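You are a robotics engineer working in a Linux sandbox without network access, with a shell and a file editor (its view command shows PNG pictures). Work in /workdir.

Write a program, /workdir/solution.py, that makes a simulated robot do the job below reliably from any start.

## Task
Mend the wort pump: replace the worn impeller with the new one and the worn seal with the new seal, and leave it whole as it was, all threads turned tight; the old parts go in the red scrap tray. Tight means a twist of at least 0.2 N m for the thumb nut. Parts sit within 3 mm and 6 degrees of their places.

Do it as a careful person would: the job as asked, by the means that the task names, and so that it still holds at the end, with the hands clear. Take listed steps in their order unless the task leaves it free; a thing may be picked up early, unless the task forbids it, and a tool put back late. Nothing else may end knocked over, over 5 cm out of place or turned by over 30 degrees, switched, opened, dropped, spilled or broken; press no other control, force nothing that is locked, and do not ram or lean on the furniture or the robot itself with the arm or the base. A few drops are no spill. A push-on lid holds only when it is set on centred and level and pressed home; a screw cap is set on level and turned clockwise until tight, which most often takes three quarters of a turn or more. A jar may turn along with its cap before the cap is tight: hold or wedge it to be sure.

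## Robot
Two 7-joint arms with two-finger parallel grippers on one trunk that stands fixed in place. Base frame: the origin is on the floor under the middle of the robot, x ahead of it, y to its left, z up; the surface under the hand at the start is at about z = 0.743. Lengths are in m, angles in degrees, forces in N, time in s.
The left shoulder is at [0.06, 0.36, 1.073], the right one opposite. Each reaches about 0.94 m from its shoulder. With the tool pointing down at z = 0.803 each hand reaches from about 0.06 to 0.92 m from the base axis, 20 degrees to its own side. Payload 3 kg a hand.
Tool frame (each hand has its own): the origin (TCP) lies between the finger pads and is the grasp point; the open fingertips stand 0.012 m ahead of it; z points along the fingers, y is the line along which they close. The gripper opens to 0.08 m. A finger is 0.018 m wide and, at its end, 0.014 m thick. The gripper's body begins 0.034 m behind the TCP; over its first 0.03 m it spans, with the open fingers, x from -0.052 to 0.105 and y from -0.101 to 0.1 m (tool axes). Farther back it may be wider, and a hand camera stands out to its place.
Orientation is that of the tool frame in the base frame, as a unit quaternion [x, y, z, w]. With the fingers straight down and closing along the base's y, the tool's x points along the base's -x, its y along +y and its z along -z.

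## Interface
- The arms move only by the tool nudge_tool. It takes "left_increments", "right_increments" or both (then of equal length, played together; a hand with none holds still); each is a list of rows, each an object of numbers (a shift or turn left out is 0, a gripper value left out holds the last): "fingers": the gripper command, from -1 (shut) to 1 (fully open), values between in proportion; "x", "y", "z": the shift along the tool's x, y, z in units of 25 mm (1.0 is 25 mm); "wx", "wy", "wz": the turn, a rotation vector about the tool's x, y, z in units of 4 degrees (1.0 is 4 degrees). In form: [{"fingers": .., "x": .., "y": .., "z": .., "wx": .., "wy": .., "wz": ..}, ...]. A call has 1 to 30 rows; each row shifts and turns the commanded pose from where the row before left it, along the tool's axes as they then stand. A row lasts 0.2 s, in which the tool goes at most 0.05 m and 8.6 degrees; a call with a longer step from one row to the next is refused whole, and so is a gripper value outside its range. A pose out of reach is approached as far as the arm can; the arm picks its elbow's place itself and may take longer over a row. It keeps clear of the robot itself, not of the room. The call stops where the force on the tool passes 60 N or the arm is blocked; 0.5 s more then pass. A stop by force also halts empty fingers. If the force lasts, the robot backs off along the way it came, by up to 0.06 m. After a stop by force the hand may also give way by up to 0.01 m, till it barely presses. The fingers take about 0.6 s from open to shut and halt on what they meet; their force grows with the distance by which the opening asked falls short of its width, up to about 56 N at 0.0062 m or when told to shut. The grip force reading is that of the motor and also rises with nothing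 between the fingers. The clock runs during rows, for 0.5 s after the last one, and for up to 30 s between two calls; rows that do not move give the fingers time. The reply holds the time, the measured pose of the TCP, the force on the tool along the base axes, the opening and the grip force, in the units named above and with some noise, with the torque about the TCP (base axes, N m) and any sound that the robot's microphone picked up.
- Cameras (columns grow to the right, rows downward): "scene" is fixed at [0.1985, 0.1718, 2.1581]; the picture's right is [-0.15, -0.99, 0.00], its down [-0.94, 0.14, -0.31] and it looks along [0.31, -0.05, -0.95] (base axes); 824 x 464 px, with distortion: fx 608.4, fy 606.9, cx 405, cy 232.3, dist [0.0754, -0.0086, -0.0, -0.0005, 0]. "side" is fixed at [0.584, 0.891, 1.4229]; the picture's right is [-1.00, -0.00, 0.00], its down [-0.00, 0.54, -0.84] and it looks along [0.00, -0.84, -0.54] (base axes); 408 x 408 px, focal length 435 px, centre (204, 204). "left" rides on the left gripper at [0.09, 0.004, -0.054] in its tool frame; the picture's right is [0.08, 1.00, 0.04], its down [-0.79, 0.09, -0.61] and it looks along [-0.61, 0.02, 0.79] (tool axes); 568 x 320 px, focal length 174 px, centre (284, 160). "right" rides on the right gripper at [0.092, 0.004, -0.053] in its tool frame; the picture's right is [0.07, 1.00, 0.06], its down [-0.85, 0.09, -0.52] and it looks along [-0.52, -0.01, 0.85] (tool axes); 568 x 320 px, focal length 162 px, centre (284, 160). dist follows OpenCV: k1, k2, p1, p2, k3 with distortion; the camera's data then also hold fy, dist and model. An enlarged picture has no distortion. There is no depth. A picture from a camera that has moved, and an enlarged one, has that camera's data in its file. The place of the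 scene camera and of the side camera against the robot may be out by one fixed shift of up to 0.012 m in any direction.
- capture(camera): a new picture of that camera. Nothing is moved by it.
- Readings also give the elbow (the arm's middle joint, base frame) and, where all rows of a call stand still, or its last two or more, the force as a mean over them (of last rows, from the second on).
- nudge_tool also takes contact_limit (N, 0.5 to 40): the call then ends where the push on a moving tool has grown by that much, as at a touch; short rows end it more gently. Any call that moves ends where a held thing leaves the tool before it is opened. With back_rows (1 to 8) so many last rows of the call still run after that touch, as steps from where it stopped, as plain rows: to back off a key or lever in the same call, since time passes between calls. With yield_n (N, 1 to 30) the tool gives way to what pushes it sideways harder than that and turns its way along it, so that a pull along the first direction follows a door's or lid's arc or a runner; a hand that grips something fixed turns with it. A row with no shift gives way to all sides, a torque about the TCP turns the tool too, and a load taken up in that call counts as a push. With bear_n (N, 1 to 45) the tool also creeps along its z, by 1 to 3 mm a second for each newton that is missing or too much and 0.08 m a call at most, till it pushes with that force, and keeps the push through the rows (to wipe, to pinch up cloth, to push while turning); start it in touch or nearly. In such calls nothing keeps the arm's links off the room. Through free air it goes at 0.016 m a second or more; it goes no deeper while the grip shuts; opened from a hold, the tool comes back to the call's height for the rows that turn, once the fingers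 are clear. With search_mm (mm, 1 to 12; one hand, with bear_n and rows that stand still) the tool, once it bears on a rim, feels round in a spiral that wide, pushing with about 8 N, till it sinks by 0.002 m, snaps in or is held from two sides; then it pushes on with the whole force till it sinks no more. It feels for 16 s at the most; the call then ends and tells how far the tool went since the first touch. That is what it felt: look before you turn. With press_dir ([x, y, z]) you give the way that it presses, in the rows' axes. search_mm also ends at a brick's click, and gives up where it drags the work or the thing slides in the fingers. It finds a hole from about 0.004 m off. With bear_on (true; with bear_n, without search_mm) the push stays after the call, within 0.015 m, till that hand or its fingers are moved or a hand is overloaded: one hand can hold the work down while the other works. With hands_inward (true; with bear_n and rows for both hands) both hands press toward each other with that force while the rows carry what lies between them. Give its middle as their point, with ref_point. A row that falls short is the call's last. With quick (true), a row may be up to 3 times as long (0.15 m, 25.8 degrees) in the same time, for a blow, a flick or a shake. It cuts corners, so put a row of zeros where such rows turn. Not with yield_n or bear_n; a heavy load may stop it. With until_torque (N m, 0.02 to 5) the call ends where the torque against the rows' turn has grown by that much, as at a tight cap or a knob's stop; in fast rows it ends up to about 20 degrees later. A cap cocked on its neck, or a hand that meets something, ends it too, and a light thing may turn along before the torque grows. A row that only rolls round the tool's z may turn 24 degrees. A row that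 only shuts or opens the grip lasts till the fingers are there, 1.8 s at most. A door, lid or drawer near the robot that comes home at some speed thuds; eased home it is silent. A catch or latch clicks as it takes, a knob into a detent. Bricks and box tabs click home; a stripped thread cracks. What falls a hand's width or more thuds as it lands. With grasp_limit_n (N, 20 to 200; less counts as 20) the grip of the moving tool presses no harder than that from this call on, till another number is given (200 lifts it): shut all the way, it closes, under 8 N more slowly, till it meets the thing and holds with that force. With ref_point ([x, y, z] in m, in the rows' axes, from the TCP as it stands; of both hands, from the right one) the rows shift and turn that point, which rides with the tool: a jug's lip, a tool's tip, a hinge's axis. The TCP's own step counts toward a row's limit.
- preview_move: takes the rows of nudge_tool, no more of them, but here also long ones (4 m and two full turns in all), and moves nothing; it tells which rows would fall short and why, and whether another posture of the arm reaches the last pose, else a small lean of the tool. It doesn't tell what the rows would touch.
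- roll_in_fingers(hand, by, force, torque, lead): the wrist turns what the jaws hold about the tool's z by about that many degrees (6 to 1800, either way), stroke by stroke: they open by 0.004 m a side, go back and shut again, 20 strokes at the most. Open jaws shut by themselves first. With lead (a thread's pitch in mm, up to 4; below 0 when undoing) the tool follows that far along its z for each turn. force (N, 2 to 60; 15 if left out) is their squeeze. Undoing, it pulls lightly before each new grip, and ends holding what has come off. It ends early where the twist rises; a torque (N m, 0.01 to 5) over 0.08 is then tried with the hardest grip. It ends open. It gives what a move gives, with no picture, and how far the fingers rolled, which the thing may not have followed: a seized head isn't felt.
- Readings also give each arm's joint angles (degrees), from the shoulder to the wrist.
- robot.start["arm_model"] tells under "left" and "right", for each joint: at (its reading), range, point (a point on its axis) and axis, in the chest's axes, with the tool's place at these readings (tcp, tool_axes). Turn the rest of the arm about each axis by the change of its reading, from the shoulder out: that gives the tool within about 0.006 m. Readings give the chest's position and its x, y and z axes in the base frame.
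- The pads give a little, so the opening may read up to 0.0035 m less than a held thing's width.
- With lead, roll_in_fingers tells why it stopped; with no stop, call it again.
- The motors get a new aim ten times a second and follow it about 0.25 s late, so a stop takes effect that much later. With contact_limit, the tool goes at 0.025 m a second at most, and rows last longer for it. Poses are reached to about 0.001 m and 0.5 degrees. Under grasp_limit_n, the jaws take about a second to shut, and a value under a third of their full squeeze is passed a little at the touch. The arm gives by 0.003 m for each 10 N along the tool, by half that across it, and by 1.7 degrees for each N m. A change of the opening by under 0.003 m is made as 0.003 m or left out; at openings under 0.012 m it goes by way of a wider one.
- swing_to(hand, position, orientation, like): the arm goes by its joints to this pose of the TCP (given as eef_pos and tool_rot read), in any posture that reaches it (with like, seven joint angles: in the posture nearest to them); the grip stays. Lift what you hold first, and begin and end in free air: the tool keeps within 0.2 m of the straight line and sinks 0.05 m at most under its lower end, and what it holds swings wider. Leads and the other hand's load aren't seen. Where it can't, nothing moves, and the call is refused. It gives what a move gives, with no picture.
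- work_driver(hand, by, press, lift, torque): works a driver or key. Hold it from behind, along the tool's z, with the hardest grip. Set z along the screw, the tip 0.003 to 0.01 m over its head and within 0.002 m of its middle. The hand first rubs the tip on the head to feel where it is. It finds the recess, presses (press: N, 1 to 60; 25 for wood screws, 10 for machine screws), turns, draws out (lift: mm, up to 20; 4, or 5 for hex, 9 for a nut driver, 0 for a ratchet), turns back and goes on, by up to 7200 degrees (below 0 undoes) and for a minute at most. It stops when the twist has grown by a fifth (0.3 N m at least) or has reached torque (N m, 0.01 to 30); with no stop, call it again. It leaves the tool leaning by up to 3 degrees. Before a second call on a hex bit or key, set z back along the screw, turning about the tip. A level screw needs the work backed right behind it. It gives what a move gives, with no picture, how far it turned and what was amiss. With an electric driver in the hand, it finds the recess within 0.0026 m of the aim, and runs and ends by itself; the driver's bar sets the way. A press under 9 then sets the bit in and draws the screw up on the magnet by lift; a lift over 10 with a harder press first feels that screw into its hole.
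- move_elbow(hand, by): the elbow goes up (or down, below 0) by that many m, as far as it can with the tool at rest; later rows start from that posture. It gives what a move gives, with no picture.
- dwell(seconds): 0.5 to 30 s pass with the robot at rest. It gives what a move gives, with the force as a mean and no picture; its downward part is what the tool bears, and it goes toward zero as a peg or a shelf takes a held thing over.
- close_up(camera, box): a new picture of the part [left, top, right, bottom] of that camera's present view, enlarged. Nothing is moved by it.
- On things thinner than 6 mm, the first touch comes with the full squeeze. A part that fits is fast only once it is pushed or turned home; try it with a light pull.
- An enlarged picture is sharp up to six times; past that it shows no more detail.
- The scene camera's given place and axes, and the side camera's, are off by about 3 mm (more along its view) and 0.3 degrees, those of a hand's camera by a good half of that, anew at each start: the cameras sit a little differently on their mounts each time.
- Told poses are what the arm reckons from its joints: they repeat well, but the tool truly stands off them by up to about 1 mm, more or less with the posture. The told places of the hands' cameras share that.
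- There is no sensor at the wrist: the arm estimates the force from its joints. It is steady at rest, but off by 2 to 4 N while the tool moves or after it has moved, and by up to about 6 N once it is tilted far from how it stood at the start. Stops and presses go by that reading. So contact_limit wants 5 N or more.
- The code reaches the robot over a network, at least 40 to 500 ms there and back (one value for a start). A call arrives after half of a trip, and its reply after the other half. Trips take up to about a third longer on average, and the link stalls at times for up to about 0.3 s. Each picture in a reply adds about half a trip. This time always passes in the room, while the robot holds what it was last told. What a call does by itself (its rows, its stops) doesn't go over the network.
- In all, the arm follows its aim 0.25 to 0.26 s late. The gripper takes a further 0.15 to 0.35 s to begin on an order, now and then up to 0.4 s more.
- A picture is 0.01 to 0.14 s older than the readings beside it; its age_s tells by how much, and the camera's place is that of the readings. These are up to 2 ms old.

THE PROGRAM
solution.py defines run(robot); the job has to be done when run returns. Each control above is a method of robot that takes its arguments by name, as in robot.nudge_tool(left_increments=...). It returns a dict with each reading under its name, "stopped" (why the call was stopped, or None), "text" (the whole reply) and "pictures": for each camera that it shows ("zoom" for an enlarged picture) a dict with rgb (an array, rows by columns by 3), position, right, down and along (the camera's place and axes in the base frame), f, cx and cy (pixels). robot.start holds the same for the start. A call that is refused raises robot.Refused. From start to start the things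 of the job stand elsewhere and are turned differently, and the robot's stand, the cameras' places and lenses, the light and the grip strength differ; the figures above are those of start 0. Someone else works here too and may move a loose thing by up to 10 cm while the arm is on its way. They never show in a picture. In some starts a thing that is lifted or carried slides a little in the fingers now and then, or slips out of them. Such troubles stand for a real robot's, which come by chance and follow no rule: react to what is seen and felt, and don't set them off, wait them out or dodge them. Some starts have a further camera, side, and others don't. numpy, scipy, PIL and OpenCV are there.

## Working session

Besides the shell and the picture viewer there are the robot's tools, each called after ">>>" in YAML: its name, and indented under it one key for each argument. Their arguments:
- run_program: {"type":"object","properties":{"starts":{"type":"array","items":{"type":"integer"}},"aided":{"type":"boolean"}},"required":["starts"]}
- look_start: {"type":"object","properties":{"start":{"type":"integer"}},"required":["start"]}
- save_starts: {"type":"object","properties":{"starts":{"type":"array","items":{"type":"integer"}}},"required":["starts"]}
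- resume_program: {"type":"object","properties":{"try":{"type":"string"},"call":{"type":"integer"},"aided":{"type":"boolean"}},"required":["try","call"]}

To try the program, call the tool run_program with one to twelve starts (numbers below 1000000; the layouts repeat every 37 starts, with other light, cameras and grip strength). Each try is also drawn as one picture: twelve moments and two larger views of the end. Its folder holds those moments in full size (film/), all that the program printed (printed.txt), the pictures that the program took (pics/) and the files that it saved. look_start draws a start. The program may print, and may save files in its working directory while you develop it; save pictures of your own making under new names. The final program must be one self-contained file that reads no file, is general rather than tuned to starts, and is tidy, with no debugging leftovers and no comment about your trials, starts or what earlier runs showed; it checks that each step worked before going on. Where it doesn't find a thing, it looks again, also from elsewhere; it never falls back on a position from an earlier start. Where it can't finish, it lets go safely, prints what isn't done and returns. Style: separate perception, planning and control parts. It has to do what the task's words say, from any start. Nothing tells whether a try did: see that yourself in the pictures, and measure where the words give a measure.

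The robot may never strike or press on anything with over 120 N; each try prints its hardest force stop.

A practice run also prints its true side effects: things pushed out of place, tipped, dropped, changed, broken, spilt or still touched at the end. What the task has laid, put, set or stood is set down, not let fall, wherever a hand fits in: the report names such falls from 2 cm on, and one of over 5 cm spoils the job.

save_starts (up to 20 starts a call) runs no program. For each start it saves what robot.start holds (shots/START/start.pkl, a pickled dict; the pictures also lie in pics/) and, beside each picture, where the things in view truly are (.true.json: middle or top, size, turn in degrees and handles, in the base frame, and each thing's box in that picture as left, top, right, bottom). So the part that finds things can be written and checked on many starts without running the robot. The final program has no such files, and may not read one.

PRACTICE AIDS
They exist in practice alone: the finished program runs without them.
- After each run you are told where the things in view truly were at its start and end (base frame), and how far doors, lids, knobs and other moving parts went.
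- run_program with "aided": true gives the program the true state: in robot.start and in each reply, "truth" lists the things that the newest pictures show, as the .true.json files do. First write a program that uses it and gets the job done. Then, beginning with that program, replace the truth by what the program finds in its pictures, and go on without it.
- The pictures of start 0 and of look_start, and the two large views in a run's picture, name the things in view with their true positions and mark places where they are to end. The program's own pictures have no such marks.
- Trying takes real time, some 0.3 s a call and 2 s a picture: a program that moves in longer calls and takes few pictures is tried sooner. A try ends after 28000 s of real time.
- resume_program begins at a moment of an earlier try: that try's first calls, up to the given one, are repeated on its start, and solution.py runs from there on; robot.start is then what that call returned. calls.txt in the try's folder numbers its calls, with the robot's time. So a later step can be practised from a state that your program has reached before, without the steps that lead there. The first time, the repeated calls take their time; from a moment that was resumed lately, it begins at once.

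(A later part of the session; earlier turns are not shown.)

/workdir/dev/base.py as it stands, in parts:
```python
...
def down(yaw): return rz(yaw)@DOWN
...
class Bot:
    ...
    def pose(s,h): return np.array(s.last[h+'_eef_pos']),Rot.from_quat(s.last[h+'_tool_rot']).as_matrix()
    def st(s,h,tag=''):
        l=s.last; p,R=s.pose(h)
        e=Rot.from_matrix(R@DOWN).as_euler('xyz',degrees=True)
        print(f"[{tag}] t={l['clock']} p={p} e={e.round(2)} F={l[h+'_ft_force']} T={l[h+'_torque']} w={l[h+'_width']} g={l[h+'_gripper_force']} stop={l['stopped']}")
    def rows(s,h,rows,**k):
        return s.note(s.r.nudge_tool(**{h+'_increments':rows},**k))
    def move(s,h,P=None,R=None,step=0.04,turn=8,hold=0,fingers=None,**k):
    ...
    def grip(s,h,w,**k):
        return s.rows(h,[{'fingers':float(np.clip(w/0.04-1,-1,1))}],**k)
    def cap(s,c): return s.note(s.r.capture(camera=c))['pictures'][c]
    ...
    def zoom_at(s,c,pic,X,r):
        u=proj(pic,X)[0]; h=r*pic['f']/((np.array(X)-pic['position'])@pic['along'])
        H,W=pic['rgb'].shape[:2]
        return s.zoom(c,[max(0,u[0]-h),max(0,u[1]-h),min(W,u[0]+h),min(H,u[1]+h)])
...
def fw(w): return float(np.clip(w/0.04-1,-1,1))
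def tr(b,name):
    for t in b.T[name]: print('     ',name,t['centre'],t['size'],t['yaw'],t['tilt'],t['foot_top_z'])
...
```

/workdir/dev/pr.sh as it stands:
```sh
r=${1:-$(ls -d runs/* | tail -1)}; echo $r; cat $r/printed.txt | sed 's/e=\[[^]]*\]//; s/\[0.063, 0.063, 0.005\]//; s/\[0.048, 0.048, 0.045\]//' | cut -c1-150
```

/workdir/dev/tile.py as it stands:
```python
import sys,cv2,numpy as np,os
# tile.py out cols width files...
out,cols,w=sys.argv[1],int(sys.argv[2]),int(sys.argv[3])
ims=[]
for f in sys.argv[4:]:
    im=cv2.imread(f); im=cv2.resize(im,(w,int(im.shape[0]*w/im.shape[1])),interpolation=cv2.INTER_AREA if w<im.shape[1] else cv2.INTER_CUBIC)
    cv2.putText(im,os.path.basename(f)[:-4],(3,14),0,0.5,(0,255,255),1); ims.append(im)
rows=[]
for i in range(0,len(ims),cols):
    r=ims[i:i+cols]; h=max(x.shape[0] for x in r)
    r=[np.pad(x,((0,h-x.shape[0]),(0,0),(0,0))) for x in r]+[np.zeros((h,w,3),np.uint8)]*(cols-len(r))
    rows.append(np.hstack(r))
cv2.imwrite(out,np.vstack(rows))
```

```bash
cd /workdir; sh dev/pr.sh | head -24
```

```text
runs/010_start0
[at imp] t=358.7 p=[0.6799 0.1687 0.9072]  F=[-0.2, 1.5, 1.3] T=[-0.17, 0.09, 0.04] w=0.06 g=0.0 stop=None
[grip] t=360.5 p=[0.6799 0.1686 0.9072]  F=[0.1, 1.6, 1.5] T=[-0.19, 0.19, 0.03] w=0.0471 g=27.5 stop=None
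[pull] t=362.3 p=[0.6799 0.1686 0.9073]  F=[0.5, 1.3, -7.0] T=[-0.16, 0.06, 0.06] w=0.0471 g=27.8 stop=None
      worn impeller [0.68, 0.169, 0.885]  -89.0 0 [0.863, 0.908]
[pull] t=363.9 p=[0.6799 0.1686 0.9073]  F=[0.1, 1.0, -16.3] T=[-0.2, 0.01, 0.05] w=0.0471 g=27.9 stop=None
      worn impeller [0.68, 0.169, 0.885]  -89.0 0 [0.863, 0.908]
[pull] t=365.5 p=[0.6799 0.1686 0.9073]  F=[-0.2, 0.7, -25.5] T=[-0.21, 0.01, 0.04] w=0.0471 g=27.9 stop=None
      worn impeller [0.68, 0.169, 0.886]  -89.0 0 [0.863, 0.908]
[pull] t=367.1 p=[0.6799 0.1686 0.9073]  F=[0.2, -0.4, -32.3] T=[-0.25, 0.02, 0.04] w=0.0471 g=27.7 stop=None
      worn impeller [0.68, 0.169, 0.886]  -89.0 0 [0.863, 0.908]
[up] t=370.9 p=[0.6804 0.1685 0.9817]  F=[-1.5, -0.2, -0.5] T=[0.13, -0.27, 0.14] w=0.0471 g=28.0 stop=None
      worn impeller [0.68, 0.169, 0.96]  -90.0 0 [0.937, 0.983]
[] t=380.7 p=[ 0.7253 -0.0955  0.8085]  F=[-0.2, 1.2, 0.1] T=[0.02, -0.08, 0.24] w=0.0471 g=28.0 stop=None
[at seal] t=392.1 p=[0.6796 0.1693 0.891 ]  F=[-1.1, 0.8, 1.3] T=[0.1, -0.06, 0.12] w=0.0741 g=0.1 stop=None
[grip] t=393.5 p=[0.6795 0.1691 0.8911]  F=[-1.3, 0.0, 0.9] T=[0.15, -0.19, 0.13] w=0.0619 g=37.4 stop=None
[pull] t=394.9 p=[0.6793 0.1693 0.8947]  F=[-0.7, -0.3, -0.6] T=[0.14, -0.05, -0.01] w=0.0619 g=37.4 stop=None
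      worn seal [0.68, 0.17, 0.89]  -89.0 0 [0.888, 0.893]
[pull] t=396.3 p=[0.6794 0.1692 0.8989]  F=[-0.9, 0.0, -1.5] T=[0.24, -0.1, 0.06] w=0.0619 g=37.3 stop=None
      worn seal [0.68, 0.17, 0.894]  -89.0 0 [0.892, 0.897]
[pull] t=397.7 p=[0.6791 0.169  0.903 ]  F=[-0.2, 2.2, -0.8] T=[-0.13, 0.01, -0.04] w=0.0619 g=37.4 stop=None
      worn seal [0.68, 0.17, 0.899]  -89.0 0 [0.896, 0.901]
[pull] t=399.1 p=[0.6791 0.1691 0.9071]  F=[-0.3, 1.0, -0.4] T=[0.01, 0.16, -0.06] w=0.0619 g=37.4 stop=None
      worn seal [0.68, 0.17, 0.903]  -89.0 0 [0.9, 0.905]
```

```bash
cd /workdir; cat > dev/e9.py <<'E'
def run(robot):
    b=Bot(robot); t0=time.time()
    H='left'
    s=b.T['new seal'][0]; c=np.array(s['centre'])
    b.move(H,c+[0,0,0.25],down(0)); b.cap(H)
    rest=b.T['seal rest'][0]; print(rest)
    yaw=(rest['yaw'])%180-90
    R=down(yaw)
    b.move(H,c+[0,0,0.25],R,fingers=1)
    for k in range(3):
        c=np.array(b.T['new seal'][0]['centre'])
        b.move(H,c+[0,0,0.04],R,fingers=1)
        b.move(H,c+[0,0,0.0045],R,step=0.003,contact_limit=8)
        b.rows(H,[{'fingers':-1}],grasp_limit_n=40); b.st(H,'grip')
        b.move(H,c+[0,0,0.07],R,step=0.004); b.st(H,'up'); tr(b,'new seal')
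        if k==0: p=b.cap(H); b.zoom_at(H,p,b.pose(H)[0]-[0,0,0.01],0.05)
        if b.last['left_gripper_force']>5:
            b.move(H,c+[0,0,0.0045],R,step=0.003,contact_limit=8)
        b.grip(H,0.08); b.move(H,c+[0,0,0.04],R); tr(b,'new seal')
    print('real',time.time()-t0)
E
cat dev/base.py dev/e9.py > solution.py
```

```text
(no output)
```

>>> run_program:
  starts: [0,1,2,3,9,11]
  aided: true

```text
start 0: the program ran to its end; ended at 61 s after 26 calls; force stops 0; side effects: none; picture: runs/011_start0/film.png
truly, at the start (base frame, m): new impeller middle [0.571, 0.304, 0.766], turned 157.0 degrees; new seal middle [0.792, 0.355, 0.761], turned -165.0 degrees; pump cover middle [0.68, 0.163, 0.924], turned -89.0 degrees; thumb nut middle [0.729, 0.147, 0.92], turned 138.0 degrees; thumb nut middle [0.679, 0.223, 0.92], turned -109.0 degrees; thumb nut middle [0.632, 0.145, 0.92], turned 109.0 degrees; worn seal middle [0.68, 0.169, 0.887], turned -89.0 degrees; scrap tray top [0.69, -0.105, 0.748], turned -106.0 degrees
truly, at the end (base frame, m): new impeller middle [0.571, 0.304, 0.766], turned 157.0 degrees; new seal middle [0.793, 0.356, 0.761], turned -169.0 degrees; pump cover middle [0.68, 0.163, 0.924], turned -89.0 degrees; thumb nut middle [0.729, 0.147, 0.92], turned 138.0 degrees; thumb nut middle [0.679, 0.223, 0.92], turned -109.0 degrees; thumb nut middle [0.632, 0.145, 0.92], turned 109.0 degrees; worn seal middle [0.68, 0.169, 0.887], turned -89.0 degrees; scrap tray top [0.69, -0.105, 0.748], turned -106.0 degrees; seal rest middle [0.791, 0.355, 0.751], turned -70.0 degrees; spares box middle [1.028, 0.495, 0.778], turned -128.0 degrees
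{'name': 'seal rest', 'centre': [0.791, 0.354, 0.751], 'size': [0.07, 0.075, 0.015], 'yaw': -69.0, 'tilt': 0, 'foot_top_z': [0.743, 0.759]}
[grip] t=11.6 p=[0.792  0.3555 0.7648] e=[ 0.2  -0.15 21.2 ] F=[0.5, 1.8, 2.1] T=[-0.23, -0.05, 0.18] w=0.03 g=33.3 stop=None
[up] t=15.6 p=[0.7927 0.3556 0.8311] e=[ 0.2  -0.15 21.2 ] F=[0.8, 0.0, -1.9] T=[-0.07, 0.17, 0.08] w=0.03 g=33.4 stop=None
      new seal [0.792, 0.356, 0.827] [0.063, 0.063, 0.005] -165.0 0 [0.825, 0.83]
      new seal [0.792, 0.356, 0.761] [0.063, 0.063, 0.005] -166.0 0 [0.759, 0.764]
[grip] t=30.4 p=[0.7924 0.3557 0.7662] e=[ 0.11 -0.02 21.32] F=[0.4, 0.4, 1.5] T=[0.06, 0.05, -0.1] w=0.03 g=33.3 stop=None
[up] t=34.3 p=[0.7921 0.3561 0.8308] e=[-0.09  0.13 20.98] F=[0.0, 0.6, 0.0] T=[0.0, 0.06, 0.06] w=0.03 g=33.3 stop=None
      new seal [0.792, 0.356, 0.826] [0.063, 0.063, 0.005] -167.0 0 [0.823, 0.828]
      new seal [0.792, 0.356, 0.761] [0.063, 0.063, 0.005] -167.0 0 [0.759, 0.764]
[grip] t=48.4 p=[0.7921 0.3554 0.7666] e=[ 0.    0.   21.09] F=[-0.9, 0.8, 1.0] T=[-0.05, 0.15, 0.15] w=0.03 g=32.8 stop=None
[up] t=52.4 p=[0.7922 0.3555 0.8313] e=[ 0.    0.   21.09] F=[0.4, 0.5, -0.5] T=[0.07, 0.05, 0.05] w=0.03 g=32.9 stop=None
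      new seal [0.792, 0.356, 0.826] [0.063, 0.063, 0.005] -168.0 0 [0.823, 0.829]
      new seal [0.793, 0.356, 0.761] [0.063, 0.063, 0.005] -169.0 0 [0.759, 0.764]
real 51.53574347496033

start 1: the program ran to its end; ended at 56 s after 26 calls; force stops 0; side effects: none; picture: runs/011_start1/film.png
truly, at the start (base frame, m): new impeller middle [0.561, 0.274, 0.758], turned -103.0 degrees; new seal middle [0.65, 0.441, 0.758], turned 137.0 degrees; pump cover middle [0.638, 0.159, 0.898], turned -92.0 degrees; thumb nut middle [0.681, 0.143, 0.894], turned -92.0 degrees; thumb nut middle [0.64, 0.212, 0.894], turned -92.0 degrees; thumb nut middle [0.594, 0.146, 0.894], turned -92.0 degrees; scrap tray top [0.618, -0.066, 0.742], turned -91.0 degrees; seal rest middle [0.649, 0.444, 0.747], turned -133.0 degrees
truly, at the end (base frame, m): new impeller middle [0.561, 0.274, 0.758], turned -103.0 degrees; new seal middle [0.651, 0.443, 0.758], turned 137.0 degrees; pump cover middle [0.638, 0.159, 0.898], turned -92.0 degrees; thumb nut middle [0.681, 0.143, 0.894], turned -92.0 degrees; thumb nut middle [0.64, 0.212, 0.894], turned -92.0 degrees; thumb nut middle [0.594, 0.146, 0.894], turned -92.0 degrees; scrap tray top [0.618, -0.066, 0.742], turned -91.0 degrees; seal rest middle [0.649, 0.444, 0.747], turned -132.0 degrees; spares box middle [0.987, 0.555, 0.776], turned -157.0 degrees; leaflet middle [0.898, 0.101, 0.875], turned -84.0 degrees
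{'name': 'seal rest', 'centre': [0.649, 0.444, 0.747], 'size': [0.072, 0.082, 0.017], 'yaw': -133.0, 'tilt': 0, 'foot_top_z': [0.738, 0.755]}
[grip] t=10.1 p=[0.6501 0.4408 0.7617] e=[ -0.05  -0.51 -42.82] F=[2.5, 0.7, 0.8] T=[-0.14, 0.14, 0.11] w=0.031 g=35.9 stop=None
[up] t=14.1 p=[0.65   0.4409 0.8277] e=[  0.04  -0.11 -43.07] F=[1.1, 1.1, -0.6] T=[-0.02, 0.1, -0.08] w=0.031 g=36.1 stop=None
      new seal [0.649, 0.442, 0.824] [0.056, 0.056, 0.005] 137.0 0 [0.822, 0.827]
      new seal [0.649, 0.442, 0.758] [0.056, 0.056, 0.005] 137.0 0 [0.755, 0.76]
[grip] t=27.0 p=[0.6496 0.4426 0.7621] e=[  0.15  -0.06 -43.18] F=[1.8, -0.1, 0.0] T=[-0.02, 0.03, 0.19] w=0.031 g=36.3 stop=None
[up] t=31.1 p=[0.6489 0.4422 0.8282] e=[  0.11   0.04 -43.18] F=[0.7, -0.6, -0.7] T=[0.18, 0.02, 0.14] w=0.031 g=36.2 stop=None
      new seal [0.649, 0.442, 0.824] [0.056, 0.056, 0.005] 137.0 0 [0.821, 0.826]
      new seal [0.65, 0.443, 0.758] [0.056, 0.056, 0.005] 137.0 0 [0.755, 0.76]
[grip] t=43.8 p=[0.6499 0.4429 0.7637] e=[ -0.19   0.17 -43.18] F=[2.0, 0.5, -0.1] T=[-0.01, 0.26, 0.25] w=0.031 g=35.8 stop=None
[up] t=48.0 p=[0.6494 0.4433 0.8278] e=[  0.15  -0.06 -43.18] F=[0.9, 0.4, -0.4] T=[-0.07, 0.01, 0.08] w=0.031 g=36.1 stop=None
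      new seal [0.65, 0.443, 0.822] [0.056, 0.056, 0.005] 137.0 0 [0.819, 0.825]
      new seal [0.651, 0.443, 0.758] [0.056, 0.056, 0.005] 137.0 0 [0.755, 0.76]
real 42.13333606719971

start 2: the program ran to its end; ended at 58 s after 26 calls; force stops 0; side effects: none; picture: runs/011_start2/film.png
truly, at the start (base frame, m): new impeller middle [0.586, 0.45, 0.759], turned -157.0 degrees; new seal middle [0.72, 0.415, 0.757], turned -4.0 degrees; pump cover middle [0.673, 0.241, 0.899], turned -84.0 degrees; thumb nut middle [0.718, 0.23, 0.895], turned -84.0 degrees; thumb nut middle [0.668, 0.294, 0.895], turned -84.0 degrees; thumb nut middle [0.632, 0.222, 0.895], turned -84.0 degrees; scrap tray top [0.787, -0.171, 0.743], turned -66.0 degrees
truly, at the end (base frame, m): new impeller middle [0.586, 0.45, 0.759], turned -157.0 degrees; new seal middle [0.723, 0.415, 0.757], turned -4.0 degrees; pump cover middle [0.673, 0.241, 0.899], turned -84.0 degrees; thumb nut middle [0.718, 0.23, 0.895], turned -84.0 degrees; thumb nut middle [0.668, 0.294, 0.895], turned -84.0 degrees; thumb nut middle [0.632, 0.222, 0.895], turned -84.0 degrees; scrap tray top [0.787, -0.171, 0.743], turned -66.0 degrees; seal rest middle [0.721, 0.415, 0.747], turned -92.0 degrees; leaflet middle [0.946, 0.229, 0.88], turned -85.0 degrees; spares box middle [0.961, 0.62, 0.774], turned -92.0 degrees
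{'name': 'seal rest', 'centre': [0.719, 0.416, 0.747], 'size': [0.078, 0.078, 0.016], 'yaw': -92.0, 'tilt': 0, 'foot_top_z': [0.739, 0.755]}
[grip] t=10.7 p=[0.7196 0.4152 0.7611] e=[-0.    0.11 -2.29] F=[0.0, -0.4, 0.9] T=[0.04, 0.01, 0.1] w=0.0335 g=37.5 stop=None
[up] t=14.7 p=[0.7199 0.4148 0.8269] e=[ 0.    0.   -1.83] F=[-0.9, 2.2, -1.2] T=[-0.11, 0.0, 0.1] w=0.0335 g=36.6 stop=None
      new seal [0.721, 0.415, 0.823] [0.056, 0.056, 0.005] -3.0 0 [0.82, 0.825]
      new seal [0.721, 0.415, 0.757] [0.056, 0.056, 0.005] -4.0 0 [0.755, 0.759]
[grip] t=28.8 p=[0.7204 0.4154 0.7614] e=[ 0.   -0.11 -2.06] F=[-0.6, 1.2, 0.4] T=[-0.19, -0.14, 0.24] w=0.0335 g=36.8 stop=None
[up] t=32.9 p=[0.72   0.4153 0.8278] e=[ 0.   -0.11 -2.06] F=[1.1, 0.2, -1.8] T=[0.05, 0.12, -0.1] w=0.0335 g=37.5 stop=None
      new seal [0.721, 0.415, 0.823] [0.056, 0.056, 0.005] -4.0 0 [0.821, 0.826]
      new seal [0.721, 0.415, 0.757] [0.056, 0.056, 0.005] -4.0 0 [0.755, 0.759]
[grip] t=46.8 p=[0.7201 0.4159 0.7619] e=[ 0.24 -0.46 -1.61] F=[-2.6, 0.1, 2.5] T=[0.17, -0.06, 0.03] w=0.0335 g=37.1 stop=None
[up] t=50.9 p=[0.7212 0.4155 0.8257] e=[-0.    0.11 -1.95] F=[-0.8, 1.3, -0.5] T=[-0.18, -0.11, -0.03] w=0.0335 g=36.5 stop=None
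      new seal [0.722, 0.416, 0.821] [0.056, 0.056, 0.005] -4.0 1 [0.818, 0.823]
      new seal [0.723, 0.415, 0.757] [0.056, 0.056, 0.005] -4.0 0 [0.755, 0.759]
real 46.685195446014404

start 3: the program ran to its end; ended at 63 s after 26 calls; force stops 0; side effects: none; picture: runs/011_start3/film.png
truly, at the start (base frame, m): new impeller middle [0.599, 0.396, 0.756], turned 146.0 degrees; new seal middle [0.711, 0.476, 0.752], turned -1.0 degrees; pump cover middle [0.619, 0.258, 0.91], turned -87.0 degrees; thumb nut middle [0.668, 0.244, 0.905], turned -87.0 degrees; thumb nut middle [0.616, 0.316, 0.905], turned -87.0 degrees; thumb nut middle [0.573, 0.238, 0.906], turned -106.0 degrees; worn impeller middle [0.619, 0.263, 0.872], turned -87.0 degrees; scrap tray top [0.665, -0.026, 0.738], turned -98.0 degrees
truly, at the end (base frame, m): new impeller middle [0.599, 0.396, 0.756], turned 146.0 degrees; new seal middle [0.713, 0.476, 0.752], turned 6.0 degrees; pump cover middle [0.619, 0.258, 0.91], turned -87.0 degrees; thumb nut middle [0.668, 0.244, 0.905], turned -87.0 degrees; thumb nut middle [0.616, 0.316, 0.905], turned -87.0 degrees; thumb nut middle [0.573, 0.238, 0.906], turned -106.0 degrees; worn impeller middle [0.619, 0.263, 0.872], turned -87.0 degrees; scrap tray top [0.665, -0.026, 0.738], turned -98.0 degrees; seal rest middle [0.712, 0.476, 0.741], turned -73.0 degrees; spares box middle [0.936, 0.727, 0.766], turned -110.0 degrees; leaflet middle [0.985, 0.162, 0.874], turned -87.0 degrees
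{'name': 'seal rest', 'centre': [0.711, 0.476, 0.741], 'size': [0.068, 0.077, 0.016], 'yaw': -73.0, 'tilt': 0, 'foot_top_z': [0.733, 0.749]}
[grip] t=12.1 p=[0.7105 0.4757 0.7567] e=[ 0.    0.   16.55] F=[0.9, 1.3, -0.2] T=[0.0, 0.17, 0.05] w=0.0292 g=32.3 stop=None
[up] t=16.3 p=[0.7104 0.4753 0.821 ] e=[ 0.    0.   17.14] F=[0.4, 0.6, -1.7] T=[0.11, 0.07, -0.16] w=0.0292 g=32.2 stop=None
      new seal [0.712, 0.476, 0.816] [0.061, 0.061, 0.005] 4.0 0 [0.813, 0.818]
      new seal [0.712, 0.477, 0.752] [0.061, 0.061, 0.005] 5.0 0 [0.749, 0.754]
[grip] t=31.9 p=[0.7118 0.4762 0.7568] e=[ 0.    0.   17.02] F=[1.0, 1.2, -0.9] T=[0.05, -0.04, -0.07] w=0.0292 g=32.1 stop=None
[up] t=36.0 p=[0.7115 0.4761 0.8215] e=[ 0.    0.   17.02] F=[0.2, 0.4, -2.0] T=[-0.04, -0.05, -0.09] w=0.0292 g=31.8 stop=None
      new seal [0.712, 0.476, 0.816] [0.061, 0.061, 0.005] 5.0 0 [0.814, 0.819]
      new seal [0.712, 0.476, 0.752] [0.061, 0.061, 0.005] 5.0 0 [0.749, 0.754]
[grip] t=51.0 p=[0.712  0.4756 0.7563] e=[-0.05 -0.34 17.02] F=[-1.4, 0.9, -0.4] T=[-0.02, -0.24, -0.03] w=0.0292 g=33.2 stop=None
[up] t=55.1 p=[0.7114 0.4755 0.8221] e=[-0.29  0.39 17.02] F=[0.4, 1.1, -1.5] T=[-0.03, -0.05, -0.08] w=0.0292 g=33.4 stop=None
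      new seal [0.712, 0.476, 0.817] [0.061, 0.061, 0.005] 6.0 1 [0.814, 0.82]
      new seal [0.713, 0.476, 0.752] [0.061, 0.061, 0.005] 6.0 0 [0.749, 0.754]
real 59.27149558067322

start 9: the program ran to its end; ended at 57 s after 26 calls; force stops 0; side effects: none; picture: runs/011_start9/film.png
truly, at the start (base frame, m): new impeller middle [0.586, 0.344, 0.765], turned 58.0 degrees; new seal middle [0.657, 0.455, 0.762], turned -16.0 degrees; pump cover middle [0.717, 0.198, 0.911], turned -81.0 degrees; thumb nut middle [0.764, 0.19, 0.908], turned 119.0 degrees; thumb nut middle [0.708, 0.252, 0.908], turned -68.0 degrees; thumb nut middle [0.675, 0.175, 0.907], turned -131.0 degrees; scrap tray top [0.699, -0.106, 0.748], turned -86.0 degrees
truly, at the end (base frame, m): new impeller middle [0.586, 0.344, 0.765], turned 58.0 degrees; new seal middle [0.658, 0.459, 0.762], turned -17.0 degrees; pump cover middle [0.717, 0.198, 0.911], turned -81.0 degrees; thumb nut middle [0.764, 0.19, 0.908], turned 119.0 degrees; thumb nut middle [0.708, 0.252, 0.908], turned -68.0 degrees; thumb nut middle [0.675, 0.175, 0.907], turned -131.0 degrees; scrap tray top [0.699, -0.106, 0.748], turned -86.0 degrees; seal rest middle [0.656, 0.46, 0.752], turned -106.0 degrees; spares box middle [1.0, 0.7, 0.78], turned -101.0 degrees
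{'name': 'seal rest', 'centre': [0.654, 0.454, 0.752], 'size': [0.074, 0.075, 0.016], 'yaw': -106.0, 'tilt': 0, 'foot_top_z': [0.744, 0.76]}
[grip] t=10.6 p=[0.6565 0.4556 0.7664] e=[ -0.18   0.44 -16.1 ] F=[1.5, -0.7, -0.3] T=[0.0, 0.24, -0.11] w=0.032 g=30.8 stop=None
[up] t=14.9 p=[0.6565 0.4555 0.8323] e=[  0.08  -0.57 -15.74] F=[1.4, -0.7, 0.1] T=[-0.05, 0.15, -0.24] w=0.032 g=31.2 stop=None
      new seal [0.657, 0.457, 0.828] [0.058, 0.058, 0.005] -16.0 1 [0.825, 0.831]
      new seal [0.657, 0.456, 0.762] [0.058, 0.058, 0.005] -16.0 0 [0.76, 0.765]
[grip] t=28.2 p=[0.6565 0.4558 0.7663] e=[ -0.14   0.21 -15.52] F=[0.6, -1.3, 1.4] T=[0.04, -0.08, -0.1] w=0.032 g=31.2 stop=None
[up] t=32.3 p=[0.6564 0.4558 0.8323] e=[ -0.26   0.2  -15.99] F=[0.6, 0.7, 0.1] T=[-0.17, -0.01, -0.08] w=0.032 g=31.2 stop=None
      new seal [0.657, 0.457, 0.828] [0.058, 0.058, 0.005] -17.0 0 [0.826, 0.831]
      new seal [0.657, 0.458, 0.762] [0.058, 0.058, 0.005] -17.0 0 [0.76, 0.765]
[grip] t=45.3 p=[0.6571 0.4576 0.7663] e=[ -0.1   -0.13 -15.98] F=[0.9, -0.4, 2.6] T=[-0.15, 0.04, -0.06] w=0.032 g=31.3 stop=None
[up] t=49.3 p=[0.6571 0.4576 0.832 ] e=[ -0.21  -0.15 -16.1 ] F=[2.1, -0.1, -0.6] T=[-0.16, 0.08, -0.06] w=0.032 g=30.8 stop=None
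      new seal [0.658, 0.459, 0.828] [0.058, 0.058, 0.005] -17.0 0 [0.825, 0.831]
      new seal [0.658, 0.459, 0.762] [0.058, 0.058, 0.005] -17.0 0 [0.76, 0.765]
real 46.1824734210968

start 11: the program ran to its end; ended at 58 s after 26 calls; force stops 0; side effects: none; picture: runs/011_start11/film.png
truly, at the start (base frame, m): new impeller middle [0.483, 0.27, 0.771], turned -92.0 degrees; new seal middle [0.709, 0.482, 0.767], turned -13.0 degrees; pump cover middle [0.663, 0.264, 0.924], turned -80.0 degrees; thumb nut middle [0.713, 0.256, 0.919], turned -80.0 degrees; thumb nut middle [0.653, 0.321, 0.919], turned -80.0 degrees; thumb nut middle [0.62, 0.239, 0.919], turned -80.0 degrees; worn seal middle [0.662, 0.269, 0.887], turned -80.0 degrees; scrap tray top [0.715, -0.053, 0.753], turned -113.0 degrees
truly, at the end (base frame, m): new impeller middle [0.483, 0.27, 0.771], turned -92.0 degrees; new seal middle [0.706, 0.482, 0.767], turned -14.0 degrees; pump cover middle [0.663, 0.264, 0.924], turned -80.0 degrees; thumb nut middle [0.713, 0.256, 0.919], turned -80.0 degrees; thumb nut middle [0.653, 0.321, 0.919], turned -80.0 degrees; thumb nut middle [0.62, 0.239, 0.919], turned -80.0 degrees; worn seal middle [0.662, 0.269, 0.887], turned -80.0 degrees; scrap tray top [0.715, -0.053, 0.753], turned -113.0 degrees; seal rest middle [0.706, 0.482, 0.757], turned -101.0 degrees; spares box middle [0.91, 0.654, 0.783], turned -50.0 degrees
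{'name': 'seal rest', 'centre': [0.709, 0.482, 0.757], 'size': [0.077, 0.084, 0.016], 'yaw': -101.0, 'tilt': 0, 'foot_top_z': [0.749, 0.764]}
[grip] t=10.6 p=[0.7088 0.4817 0.7712] e=[  0.13  -0.1  -11.36] F=[0.3, -0.1, 1.6] T=[-0.07, -0.25, -0.1] w=0.0335 g=38.1 stop=None
[up] t=14.8 p=[0.709  0.4819 0.8371] e=[  0.12  -0.1  -10.78] F=[0.4, 0.4, 0.0] T=[-0.13, -0.07, -0.09] w=0.0335 g=38.3 stop=None
      new seal [0.708, 0.482, 0.832] [0.061, 0.061, 0.005] -12.0 0 [0.83, 0.835]
      new seal [0.708, 0.482, 0.767] [0.061, 0.061, 0.005] -13.0 0 [0.764, 0.769]
[grip] t=28.4 p=[0.7076 0.4818 0.7715] e=[ -0.24   0.09 -10.91] F=[1.6, -1.0, 0.9] T=[-0.01, -0.25, 0.14] w=0.0335 g=38.1 stop=None
[up] t=32.6 p=[0.7079 0.4822 0.8374] e=[  0.23   0.02 -11.25] F=[0.0, -0.3, -2.0] T=[-0.04, -0.31, -0.03] w=0.0335 g=37.9 stop=None
      new seal [0.708, 0.482, 0.833] [0.061, 0.061, 0.005] -13.0 0 [0.83, 0.836]
      new seal [0.708, 0.482, 0.767] [0.061, 0.061, 0.005] -13.0 0 [0.764, 0.769]
[grip] t=46.1 p=[0.7089 0.4814 0.7719] e=[ -0.5    0.41 -11.02] F=[-0.9, -0.4, 1.5] T=[0.01, -0.25, -0.07] w=0.0335 g=38.2 stop=None
[up] t=50.3 p=[0.7072 0.4812 0.8355] e=[ -0.1   -0.13 -11.02] F=[2.0, 1.2, -1.2] T=[-0.19, -0.14, 0.01] w=0.0335 g=37.9 stop=None
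      new seal [0.706, 0.481, 0.831] [0.061, 0.061, 0.005] -14.0 0 [0.828, 0.834]
      new seal [0.706, 0.482, 0.767] [0.061, 0.061, 0.005] -14.0 0 [0.764, 0.769]
real 45.305601358413696
```

```bash
cd /workdir; python3 dev/tile.py view/a.png 2 700 runs/011_start{0,1}/pics/*zoom.png
```

```text
(no output)
```

View /workdir/view/a.png

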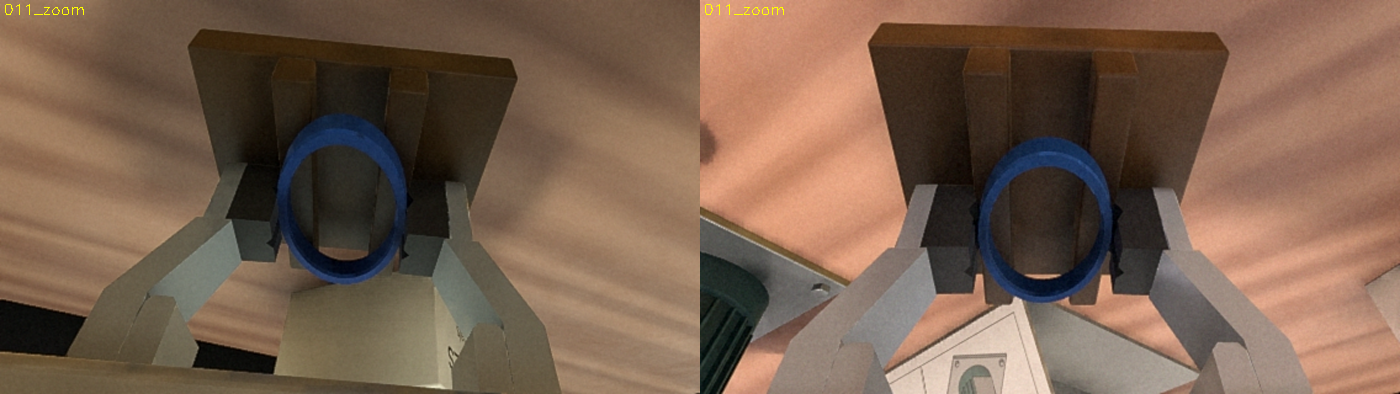

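```bash
cd /workdir; cat >> dev/base.py <<'E'
_log=open('log.txt','w')
def print(*a):
    _log.write(' '.join(str(x) for x in a)+'\n'); _log.flush()
E
sed -i 's/printed.txt/log.txt/' dev/pr.sh
cat > dev/e9.py <<'E'
def run(robot):
    b=Bot(robot); t0=time.time()
    H='left'
    s=b.T['new seal'][0]; c=np.array(s['centre'])
    b.move(H,c+[0,0,0.25],down(0)); b.cap(H)
    rest=b.T['seal rest'][0]
    yaw=(rest['yaw'])%180-90
    R=down(yaw)
    b.move(H,c+[0,0,0.25],R,fingers=1)
    for k,sq in enumerate((0.001,0.002,0.003,0.005,0.008,0.014)):
        c=np.array(b.T['new seal'][0]['centre'])
        b.move(H,c+[0,0,0.03],R,fingers=1)
        b.move(H,c+[0,0,0.0045],R,step=0.005)
        b.grip(H,0.0635-sq); b.st(H,f'grip {sq}')
        b.move(H,c+[0,0,0.07],R,step=0.008); b.st(H,'up'); tr(b,'new seal')
        b.move(H,c+[0.1,0,0.07],R); b.move(H,c+[0,0,0.07],R);  b.st(H,'moved'); tr(b,'new seal')
        p=b.cap(H); b.zoom_at(H,p,b.pose(H)[0]-[0,0,0.01],0.04)
        if b.T['new seal'][0]['centre'][2]>c[2]+0.02:
            b.move(H,c+[0,0,0.0045],R,step=0.005)
        b.grip(H,0.08); b.move(H,c+[0,0,0.04],R); tr(b,'new seal')
    print('real',time.time()-t0)
E
cat dev/base.py dev/e9.py > solution.py
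```

```text
(no output)
```

>>> run_program:
  starts: [0]
  aided: true

```text
start 0: the program ran to its end; ended at 65 s after 63 calls; force stops 0; side effects: none; picture: runs/012_start0/film.png
truly, at the start (base frame, m): new impeller middle [0.571, 0.304, 0.766], turned 157.0 degrees; new seal middle [0.792, 0.355, 0.761], turned -165.0 degrees; pump cover middle [0.68, 0.163, 0.924], turned -89.0 degrees; thumb nut middle [0.729, 0.147, 0.92], turned 138.0 degrees; thumb nut middle [0.679, 0.223, 0.92], turned -109.0 degrees; thumb nut middle [0.632, 0.145, 0.92], turned 109.0 degrees; worn seal middle [0.68, 0.169, 0.887], turned -89.0 degrees; scrap tray top [0.69, -0.105, 0.748], turned -106.0 degrees
truly, at the end (base frame, m): new impeller middle [0.571, 0.304, 0.766], turned 157.0 degrees; new seal middle [0.868, 0.35, 0.746], turned -168.0 degrees; pump cover middle [0.68, 0.163, 0.924], turned -89.0 degrees; thumb nut middle [0.729, 0.147, 0.92], turned 138.0 degrees; thumb nut middle [0.679, 0.223, 0.92], turned -109.0 degrees; thumb nut middle [0.632, 0.145, 0.92], turned 109.0 degrees; worn seal middle [0.68, 0.169, 0.887], turned -89.0 degrees; scrap tray top [0.69, -0.105, 0.748], turned -106.0 degrees; seal rest middle [0.791, 0.354, 0.751], turned -69.0 degrees; spares box middle [1.028, 0.495, 0.778], turned -128.0 degrees; leaflet middle [1.006, -0.051, 0.882], turned -99.0 degrees
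```

```bash
cd /workdir; r=$(ls -d runs/* | tail -1); ls $r; sh dev/pr.sh | sed 's/F=.*w=/w=/';  python3 dev/tile.py view/a.png 3 500 $r/pics/*zoom.png
```

```text
calls.txt
film
film.png
log.txt
pics
printed.txt
solution.py
runs/012_start0
[grip 0.001] t=8.2 p=[0.7915 0.3554 0.7651]  w=0.0619 g=0.2 stop=None
[up] t=10.6 p=[0.7915 0.3545 0.8315]  w=0.0623 g=1.3 stop=None
      new seal [0.791, 0.355, 0.825]  -165.0 0 [0.822, 0.827]
[moved] t=14.2 p=[0.7924 0.3542 0.83  ]  w=0.0619 g=0.1 stop=None
      new seal [0.868, 0.35, 0.746]  -168.0 0 [0.743, 0.749]
      new seal [0.868, 0.35, 0.746]  -168.0 0 [0.743, 0.749]
[grip 0.002] t=21.6 p=[0.8615 0.3506 0.774 ]  w=0.0619 g=0.1 stop=None
[up] t=23.9 p=[0.866  0.3507 0.8163]  w=0.0619 g=0.0 stop=None
      new seal [0.868, 0.35, 0.746]  -168.0 0 [0.743, 0.749]
[moved] t=26.2 p=[0.8656 0.3495 0.8164]  w=0.0619 g=0.0 stop=None
      new seal [0.868, 0.35, 0.746]  -168.0 0 [0.743, 0.749]
      new seal [0.868, 0.35, 0.746]  -168.0 0 [0.743, 0.749]
[grip 0.003] t=32.2 p=[0.8631 0.35   0.7873]  w=0.06 g=0.2 stop=None
[up] t=34.1 p=[0.8652 0.3498 0.8169]  w=0.06 g=0.1 stop=None
      new seal [0.868, 0.35, 0.746]  -168.0 0 [0.743, 0.749]
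[moved] t=35.6 p=[0.8662 0.3501 0.8164]  w=0.06 g=0.0 stop=None
      new seal [0.868, 0.35, 0.746]  -168.0 0 [0.743, 0.749]
      new seal [0.868, 0.35, 0.746]  -168.0 0 [0.743, 0.749]
[grip 0.005] t=41.1 p=[0.8636 0.3504 0.7875]  w=0.0581 g=0.1 stop=None
[up] t=42.6 p=[0.8657 0.3494 0.8157]  w=0.0581 g=0.1 stop=None
      new seal [0.868, 0.35, 0.746]  -168.0 0 [0.743, 0.749]
[moved] t=44.4 p=[0.8657 0.3501 0.8167]  w=0.0581 g=0.1 stop=None
      new seal [0.868, 0.35, 0.746]  -168.0 0 [0.743, 0.749]
      new seal [0.868, 0.35, 0.746]  -168.0 0 [0.743, 0.749]
[grip 0.008] t=50.2 p=[0.864  0.3506 0.7922]  w=0.0559 g=0.2 stop=None
[up] t=51.8 p=[0.8655 0.3496 0.8167]  w=0.0559 g=0.0 stop=None
      new seal [0.868, 0.35, 0.746]  -168.0 0 [0.743, 0.749]
[moved] t=53.5 p=[0.8652 0.3505 0.8164]  w=0.0559 g=0.0 stop=None
      new seal [0.868, 0.35, 0.746]  -168.0 0 [0.743, 0.749]
      new seal [0.868, 0.35, 0.746]  -168.0 0 [0.743, 0.749]
[grip 0.014] t=59.3 p=[0.8634 0.3503 0.7899]  w=0.0502 g=0.0 stop=None
[up] t=60.9 p=[0.8657 0.349  0.8152]  w=0.0502 g=0.0 stop=None
      new seal [0.868, 0.35, 0.746]  -168.0 0 [0.743, 0.749]
[moved] t=63.0 p=[0.8658 0.351  0.816 ]  w=0.0502 g=0.1 stop=None
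      new seal [0.868, 0.35, 0.746]  -168.0 0 [0.743, 0.749]
      new seal [0.868, 0.35, 0.746]  -168.0 0 [0.743, 0.749]
real 37.64831876754761
```

View /workdir/view/a.png

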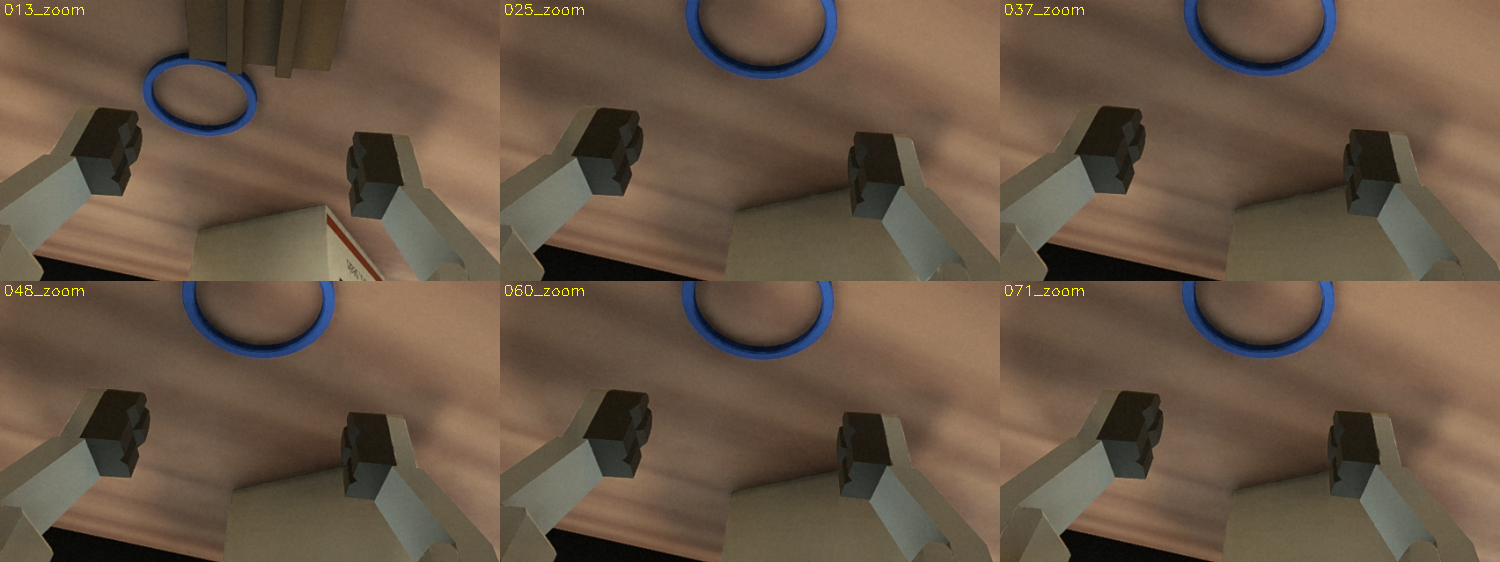

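```bash
cd /workdir; sed -i 's/(0.001,0.002,0.003,0.005,0.008,0.014)/(0.02,0.012,0.008,0.005,0.004,0.003,0.002)/; s/c+\[0.1,0,0.07\]/c+[-0.1,0.05,0.07]/' dev/e9.py; cat dev/base.py dev/e9.py > solution.py
```

```text
(no output)
```

>>> run_program:
  starts: [0]
  aided: true

```text
start 0: the program ran to its end; ended at 89 s after 73 calls; force stops 0; side effects: none; picture: runs/013_start0/film.png
truly, at the start (base frame, m): new impeller middle [0.571, 0.304, 0.766], turned 157.0 degrees; new seal middle [0.792, 0.355, 0.761], turned -165.0 degrees; pump cover middle [0.68, 0.163, 0.924], turned -89.0 degrees; thumb nut middle [0.729, 0.147, 0.92], turned 138.0 degrees; thumb nut middle [0.679, 0.223, 0.92], turned -109.0 degrees; thumb nut middle [0.632, 0.145, 0.92], turned 109.0 degrees; worn seal middle [0.68, 0.169, 0.887], turned -89.0 degrees; scrap tray top [0.69, -0.105, 0.748], turned -106.0 degrees
truly, at the end (base frame, m): new impeller middle [0.571, 0.304, 0.766], turned 157.0 degrees; new seal middle [0.79, 0.354, 0.761], turned -171.0 degrees; pump cover middle [0.68, 0.163, 0.924], turned -89.0 degrees; thumb nut middle [0.729, 0.147, 0.92], turned 138.0 degrees; thumb nut middle [0.679, 0.223, 0.92], turned -109.0 degrees; thumb nut middle [0.632, 0.145, 0.92], turned 109.0 degrees; worn seal middle [0.68, 0.169, 0.887], turned -89.0 degrees; scrap tray top [0.69, -0.105, 0.748], turned -106.0 degrees; seal rest middle [0.791, 0.354, 0.751], turned -69.0 degrees; spares box middle [1.028, 0.495, 0.778], turned -128.0 degrees
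```

```bash
cd /workdir; r=$(ls -d runs/* | tail -1); sh dev/pr.sh | sed 's/F=.*w=/w=/';  python3 dev/tile.py view/a.png 4 420 $r/pics/*zoom.png
```

```text
runs/013_start0
[grip 0.02] t=9.2 p=[0.7916 0.355  0.7653]  w=0.0445 g=0.1 stop=None
[up] t=11.6 p=[0.792  0.3553 0.8308]  w=0.0433 g=0.1 stop=None
      new seal [0.791, 0.354, 0.761]  -170.0 0 [0.759, 0.764]
[moved] t=14.2 p=[0.7917 0.3534 0.8306]  w=0.0433 g=0.0 stop=None
      new seal [0.791, 0.354, 0.761]  -170.0 0 [0.759, 0.764]
      new seal [0.791, 0.354, 0.761]  -170.0 0 [0.759, 0.764]
[grip 0.012] t=20.2 p=[0.7908 0.3538 0.7664]  w=0.0509 g=2.1 stop=None
[up] t=22.6 p=[0.7908 0.3535 0.8304]  w=0.0509 g=0.0 stop=None
      new seal [0.792, 0.354, 0.761]  -170.0 0 [0.759, 0.764]
[moved] t=26.8 p=[0.7906 0.3548 0.8319]  w=0.0509 g=0.1 stop=None
      new seal [0.792, 0.354, 0.761]  -170.0 0 [0.759, 0.764]
      new seal [0.792, 0.354, 0.761]  -170.0 0 [0.759, 0.764]
[grip 0.008] t=33.0 p=[0.7912 0.3537 0.7657]  w=0.0536 g=2.6 stop=None
[up] t=35.3 p=[0.792  0.3543 0.8311]  w=0.0547 g=0.1 stop=None
      new seal [0.792, 0.355, 0.761]  -171.0 0 [0.759, 0.764]
[moved] t=39.2 p=[0.7905 0.3558 0.8309]  w=0.0547 g=0.0 stop=None
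      new seal [0.792, 0.355, 0.761]  -171.0 0 [0.759, 0.764]
      new seal [0.792, 0.355, 0.761]  -171.0 0 [0.759, 0.764]
[grip 0.005] t=46.3 p=[0.7917 0.355  0.7655]  w=0.0581 g=3.5 stop=None
[up] t=48.7 p=[0.7921 0.3555 0.8313]  w=0.0574 g=0.1 stop=None
      new seal [0.792, 0.355, 0.761]  -170.0 0 [0.759, 0.764]
[moved] t=51.8 p=[0.7927 0.3553 0.8315]  w=0.0574 g=0.1 stop=None
      new seal [0.792, 0.355, 0.761]  -170.0 0 [0.759, 0.764]
      new seal [0.792, 0.355, 0.761]  -170.0 0 [0.759, 0.764]
[grip 0.004] t=58.8 p=[0.7918 0.3547 0.765 ]  w=0.0574 g=0.8 stop=None
[up] t=61.2 p=[0.7916 0.3552 0.8301]  w=0.06 g=0.1 stop=None
      new seal [0.792, 0.355, 0.761]  -170.0 0 [0.759, 0.764]
[moved] t=65.1 p=[0.7923 0.3569 0.8313]  w=0.06 g=0.1 stop=None
      new seal [0.792, 0.355, 0.761]  -170.0 0 [0.759, 0.764]
      new seal [0.792, 0.355, 0.761]  -170.0 0 [0.759, 0.764]
[grip 0.003] t=71.3 p=[0.7927 0.3553 0.7658]  w=0.06 g=1.2 stop=None
[up] t=73.7 p=[0.7921 0.3548 0.8305]  w=0.06 g=0.1 stop=None
      new seal [0.788, 0.359, 0.771]  -168.0 37 [0.747, 0.796]
[moved] t=76.1 p=[0.7923 0.3557 0.8304]  w=0.06 g=0.1 stop=None
      new seal [0.789, 0.354, 0.761]  -171.0 0 [0.759, 0.764]
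      new seal [0.789, 0.354, 0.761]  -171.0 0 [0.759, 0.764]
[grip 0.002] t=82.2 p=[0.7894 0.3535 0.765 ]  w=0.0619 g=0.1 stop=None
[up] t=84.6 p=[0.7887 0.3545 0.8305]  w=0.0619 g=0.0 stop=None
      new seal [0.79, 0.354, 0.761]  -171.0 0 [0.759, 0.764]
[moved] t=86.9 p=[0.7897 0.3549 0.8309]  w=0.0619 g=0.1 stop=None
      new seal [0.79, 0.354, 0.761]  -171.0 0 [0.759, 0.764]
      new seal [0.79, 0.354, 0.761]  -171.0 0 [0.759, 0.764]
real 54.44860076904297
```

View /workdir/view/a.png

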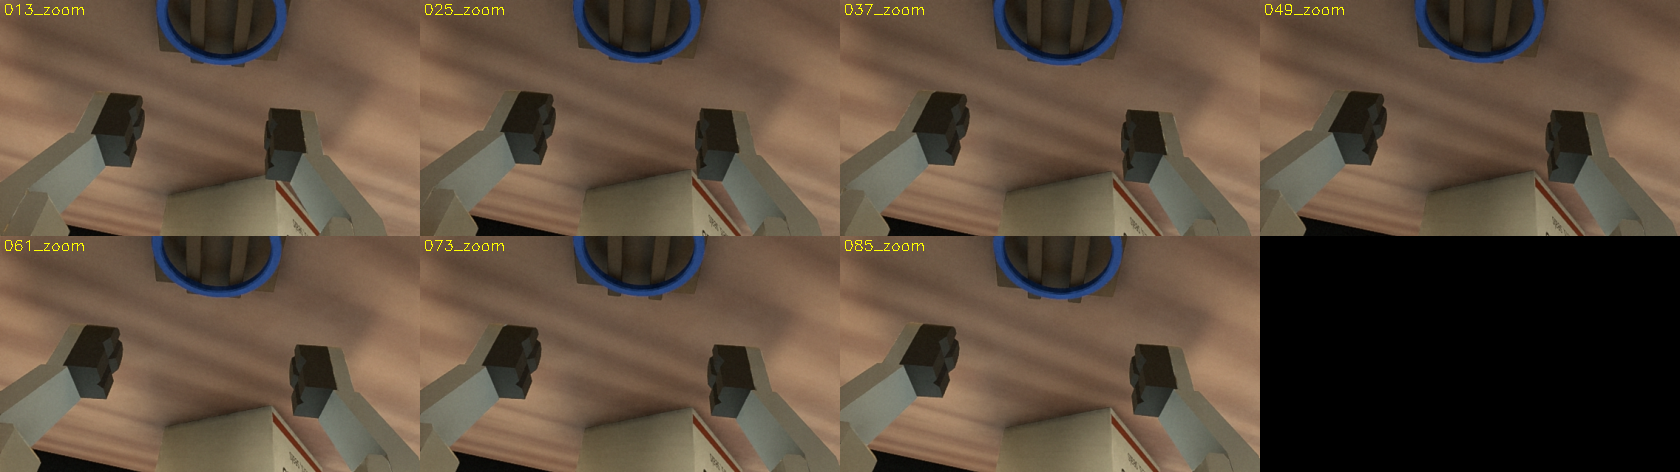

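```bash
cd /workdir; cat > dev/e9.py <<'E'
def run(robot):
    b=Bot(robot); t0=time.time()
    H='left'
    s=b.T['new seal'][0]; c=np.array(s['centre']); D=s['size'][0]
    b.move(H,c+[0,0,0.25],down(0)); b.cap(H)
    rest=b.T['seal rest'][0]
    yaw=(rest['yaw'])%180-90
    R=down(yaw)
    b.move(H,c+[0,0,0.25],R,fingers=1)
    def hz(): p=b.cap(H); b.zoom_at(H,p,b.pose(H)[0]-[0,0,0.01],0.04)
    for k,(dz,w,off) in enumerate(((0.003,D-0.003,0),(0.003,D-0.006,0),(0.003,D-0.015,0),(0.0105,0,0),(0.0105,0,D/2-0.0025))):
        c=np.array(b.T['new seal'][0]['centre'])+R[:,1]*off
        b.move(H,c+[0,0,0.03],R,fingers=1 if not off else fw(0.02))
        b.move(H,c+[0,0,dz],R,step=0.005)
        b.grip(H,w); b.st(H,f'grip {dz} {w} {off}'); hz()
        if k<3:
          for i in range(3): b.rows(H,[{'x':0}]); b.st(H,'   wait')
        b.move(H,c+[0,0,dz+0.015],R,step=0.008); b.st(H,'up'); tr(b,'new seal')
        for i in range(3): b.rows(H,[{'x':0}]); b.st(H,'   wait'); tr(b,'new seal')
        hz()
        if k>=3 and b.T['new seal'][0]['centre'][2]>c[2]+0.01:
            b.move(H,c+[0,0,0.07],R); b.move(H,c+[-0.1,0.05,0.07],R); b.move(H,c+[0,0,0.07],R);  b.st(H,'moved'); tr(b,'new seal')
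            hz()
        if b.T['new seal'][0]['centre'][2]>c[2]+0.003:
            b.move(H,c+[0,0,dz+.001],R,step=0.005)
        b.grip(H,0.08 if not off else 0.02); b.move(H,c+[0,0,0.04],R); tr(b,'new seal')
    print('real',time.time()-t0)
E
cat dev/base.py dev/e9.py > solution.py
```

```text
(no output)
```

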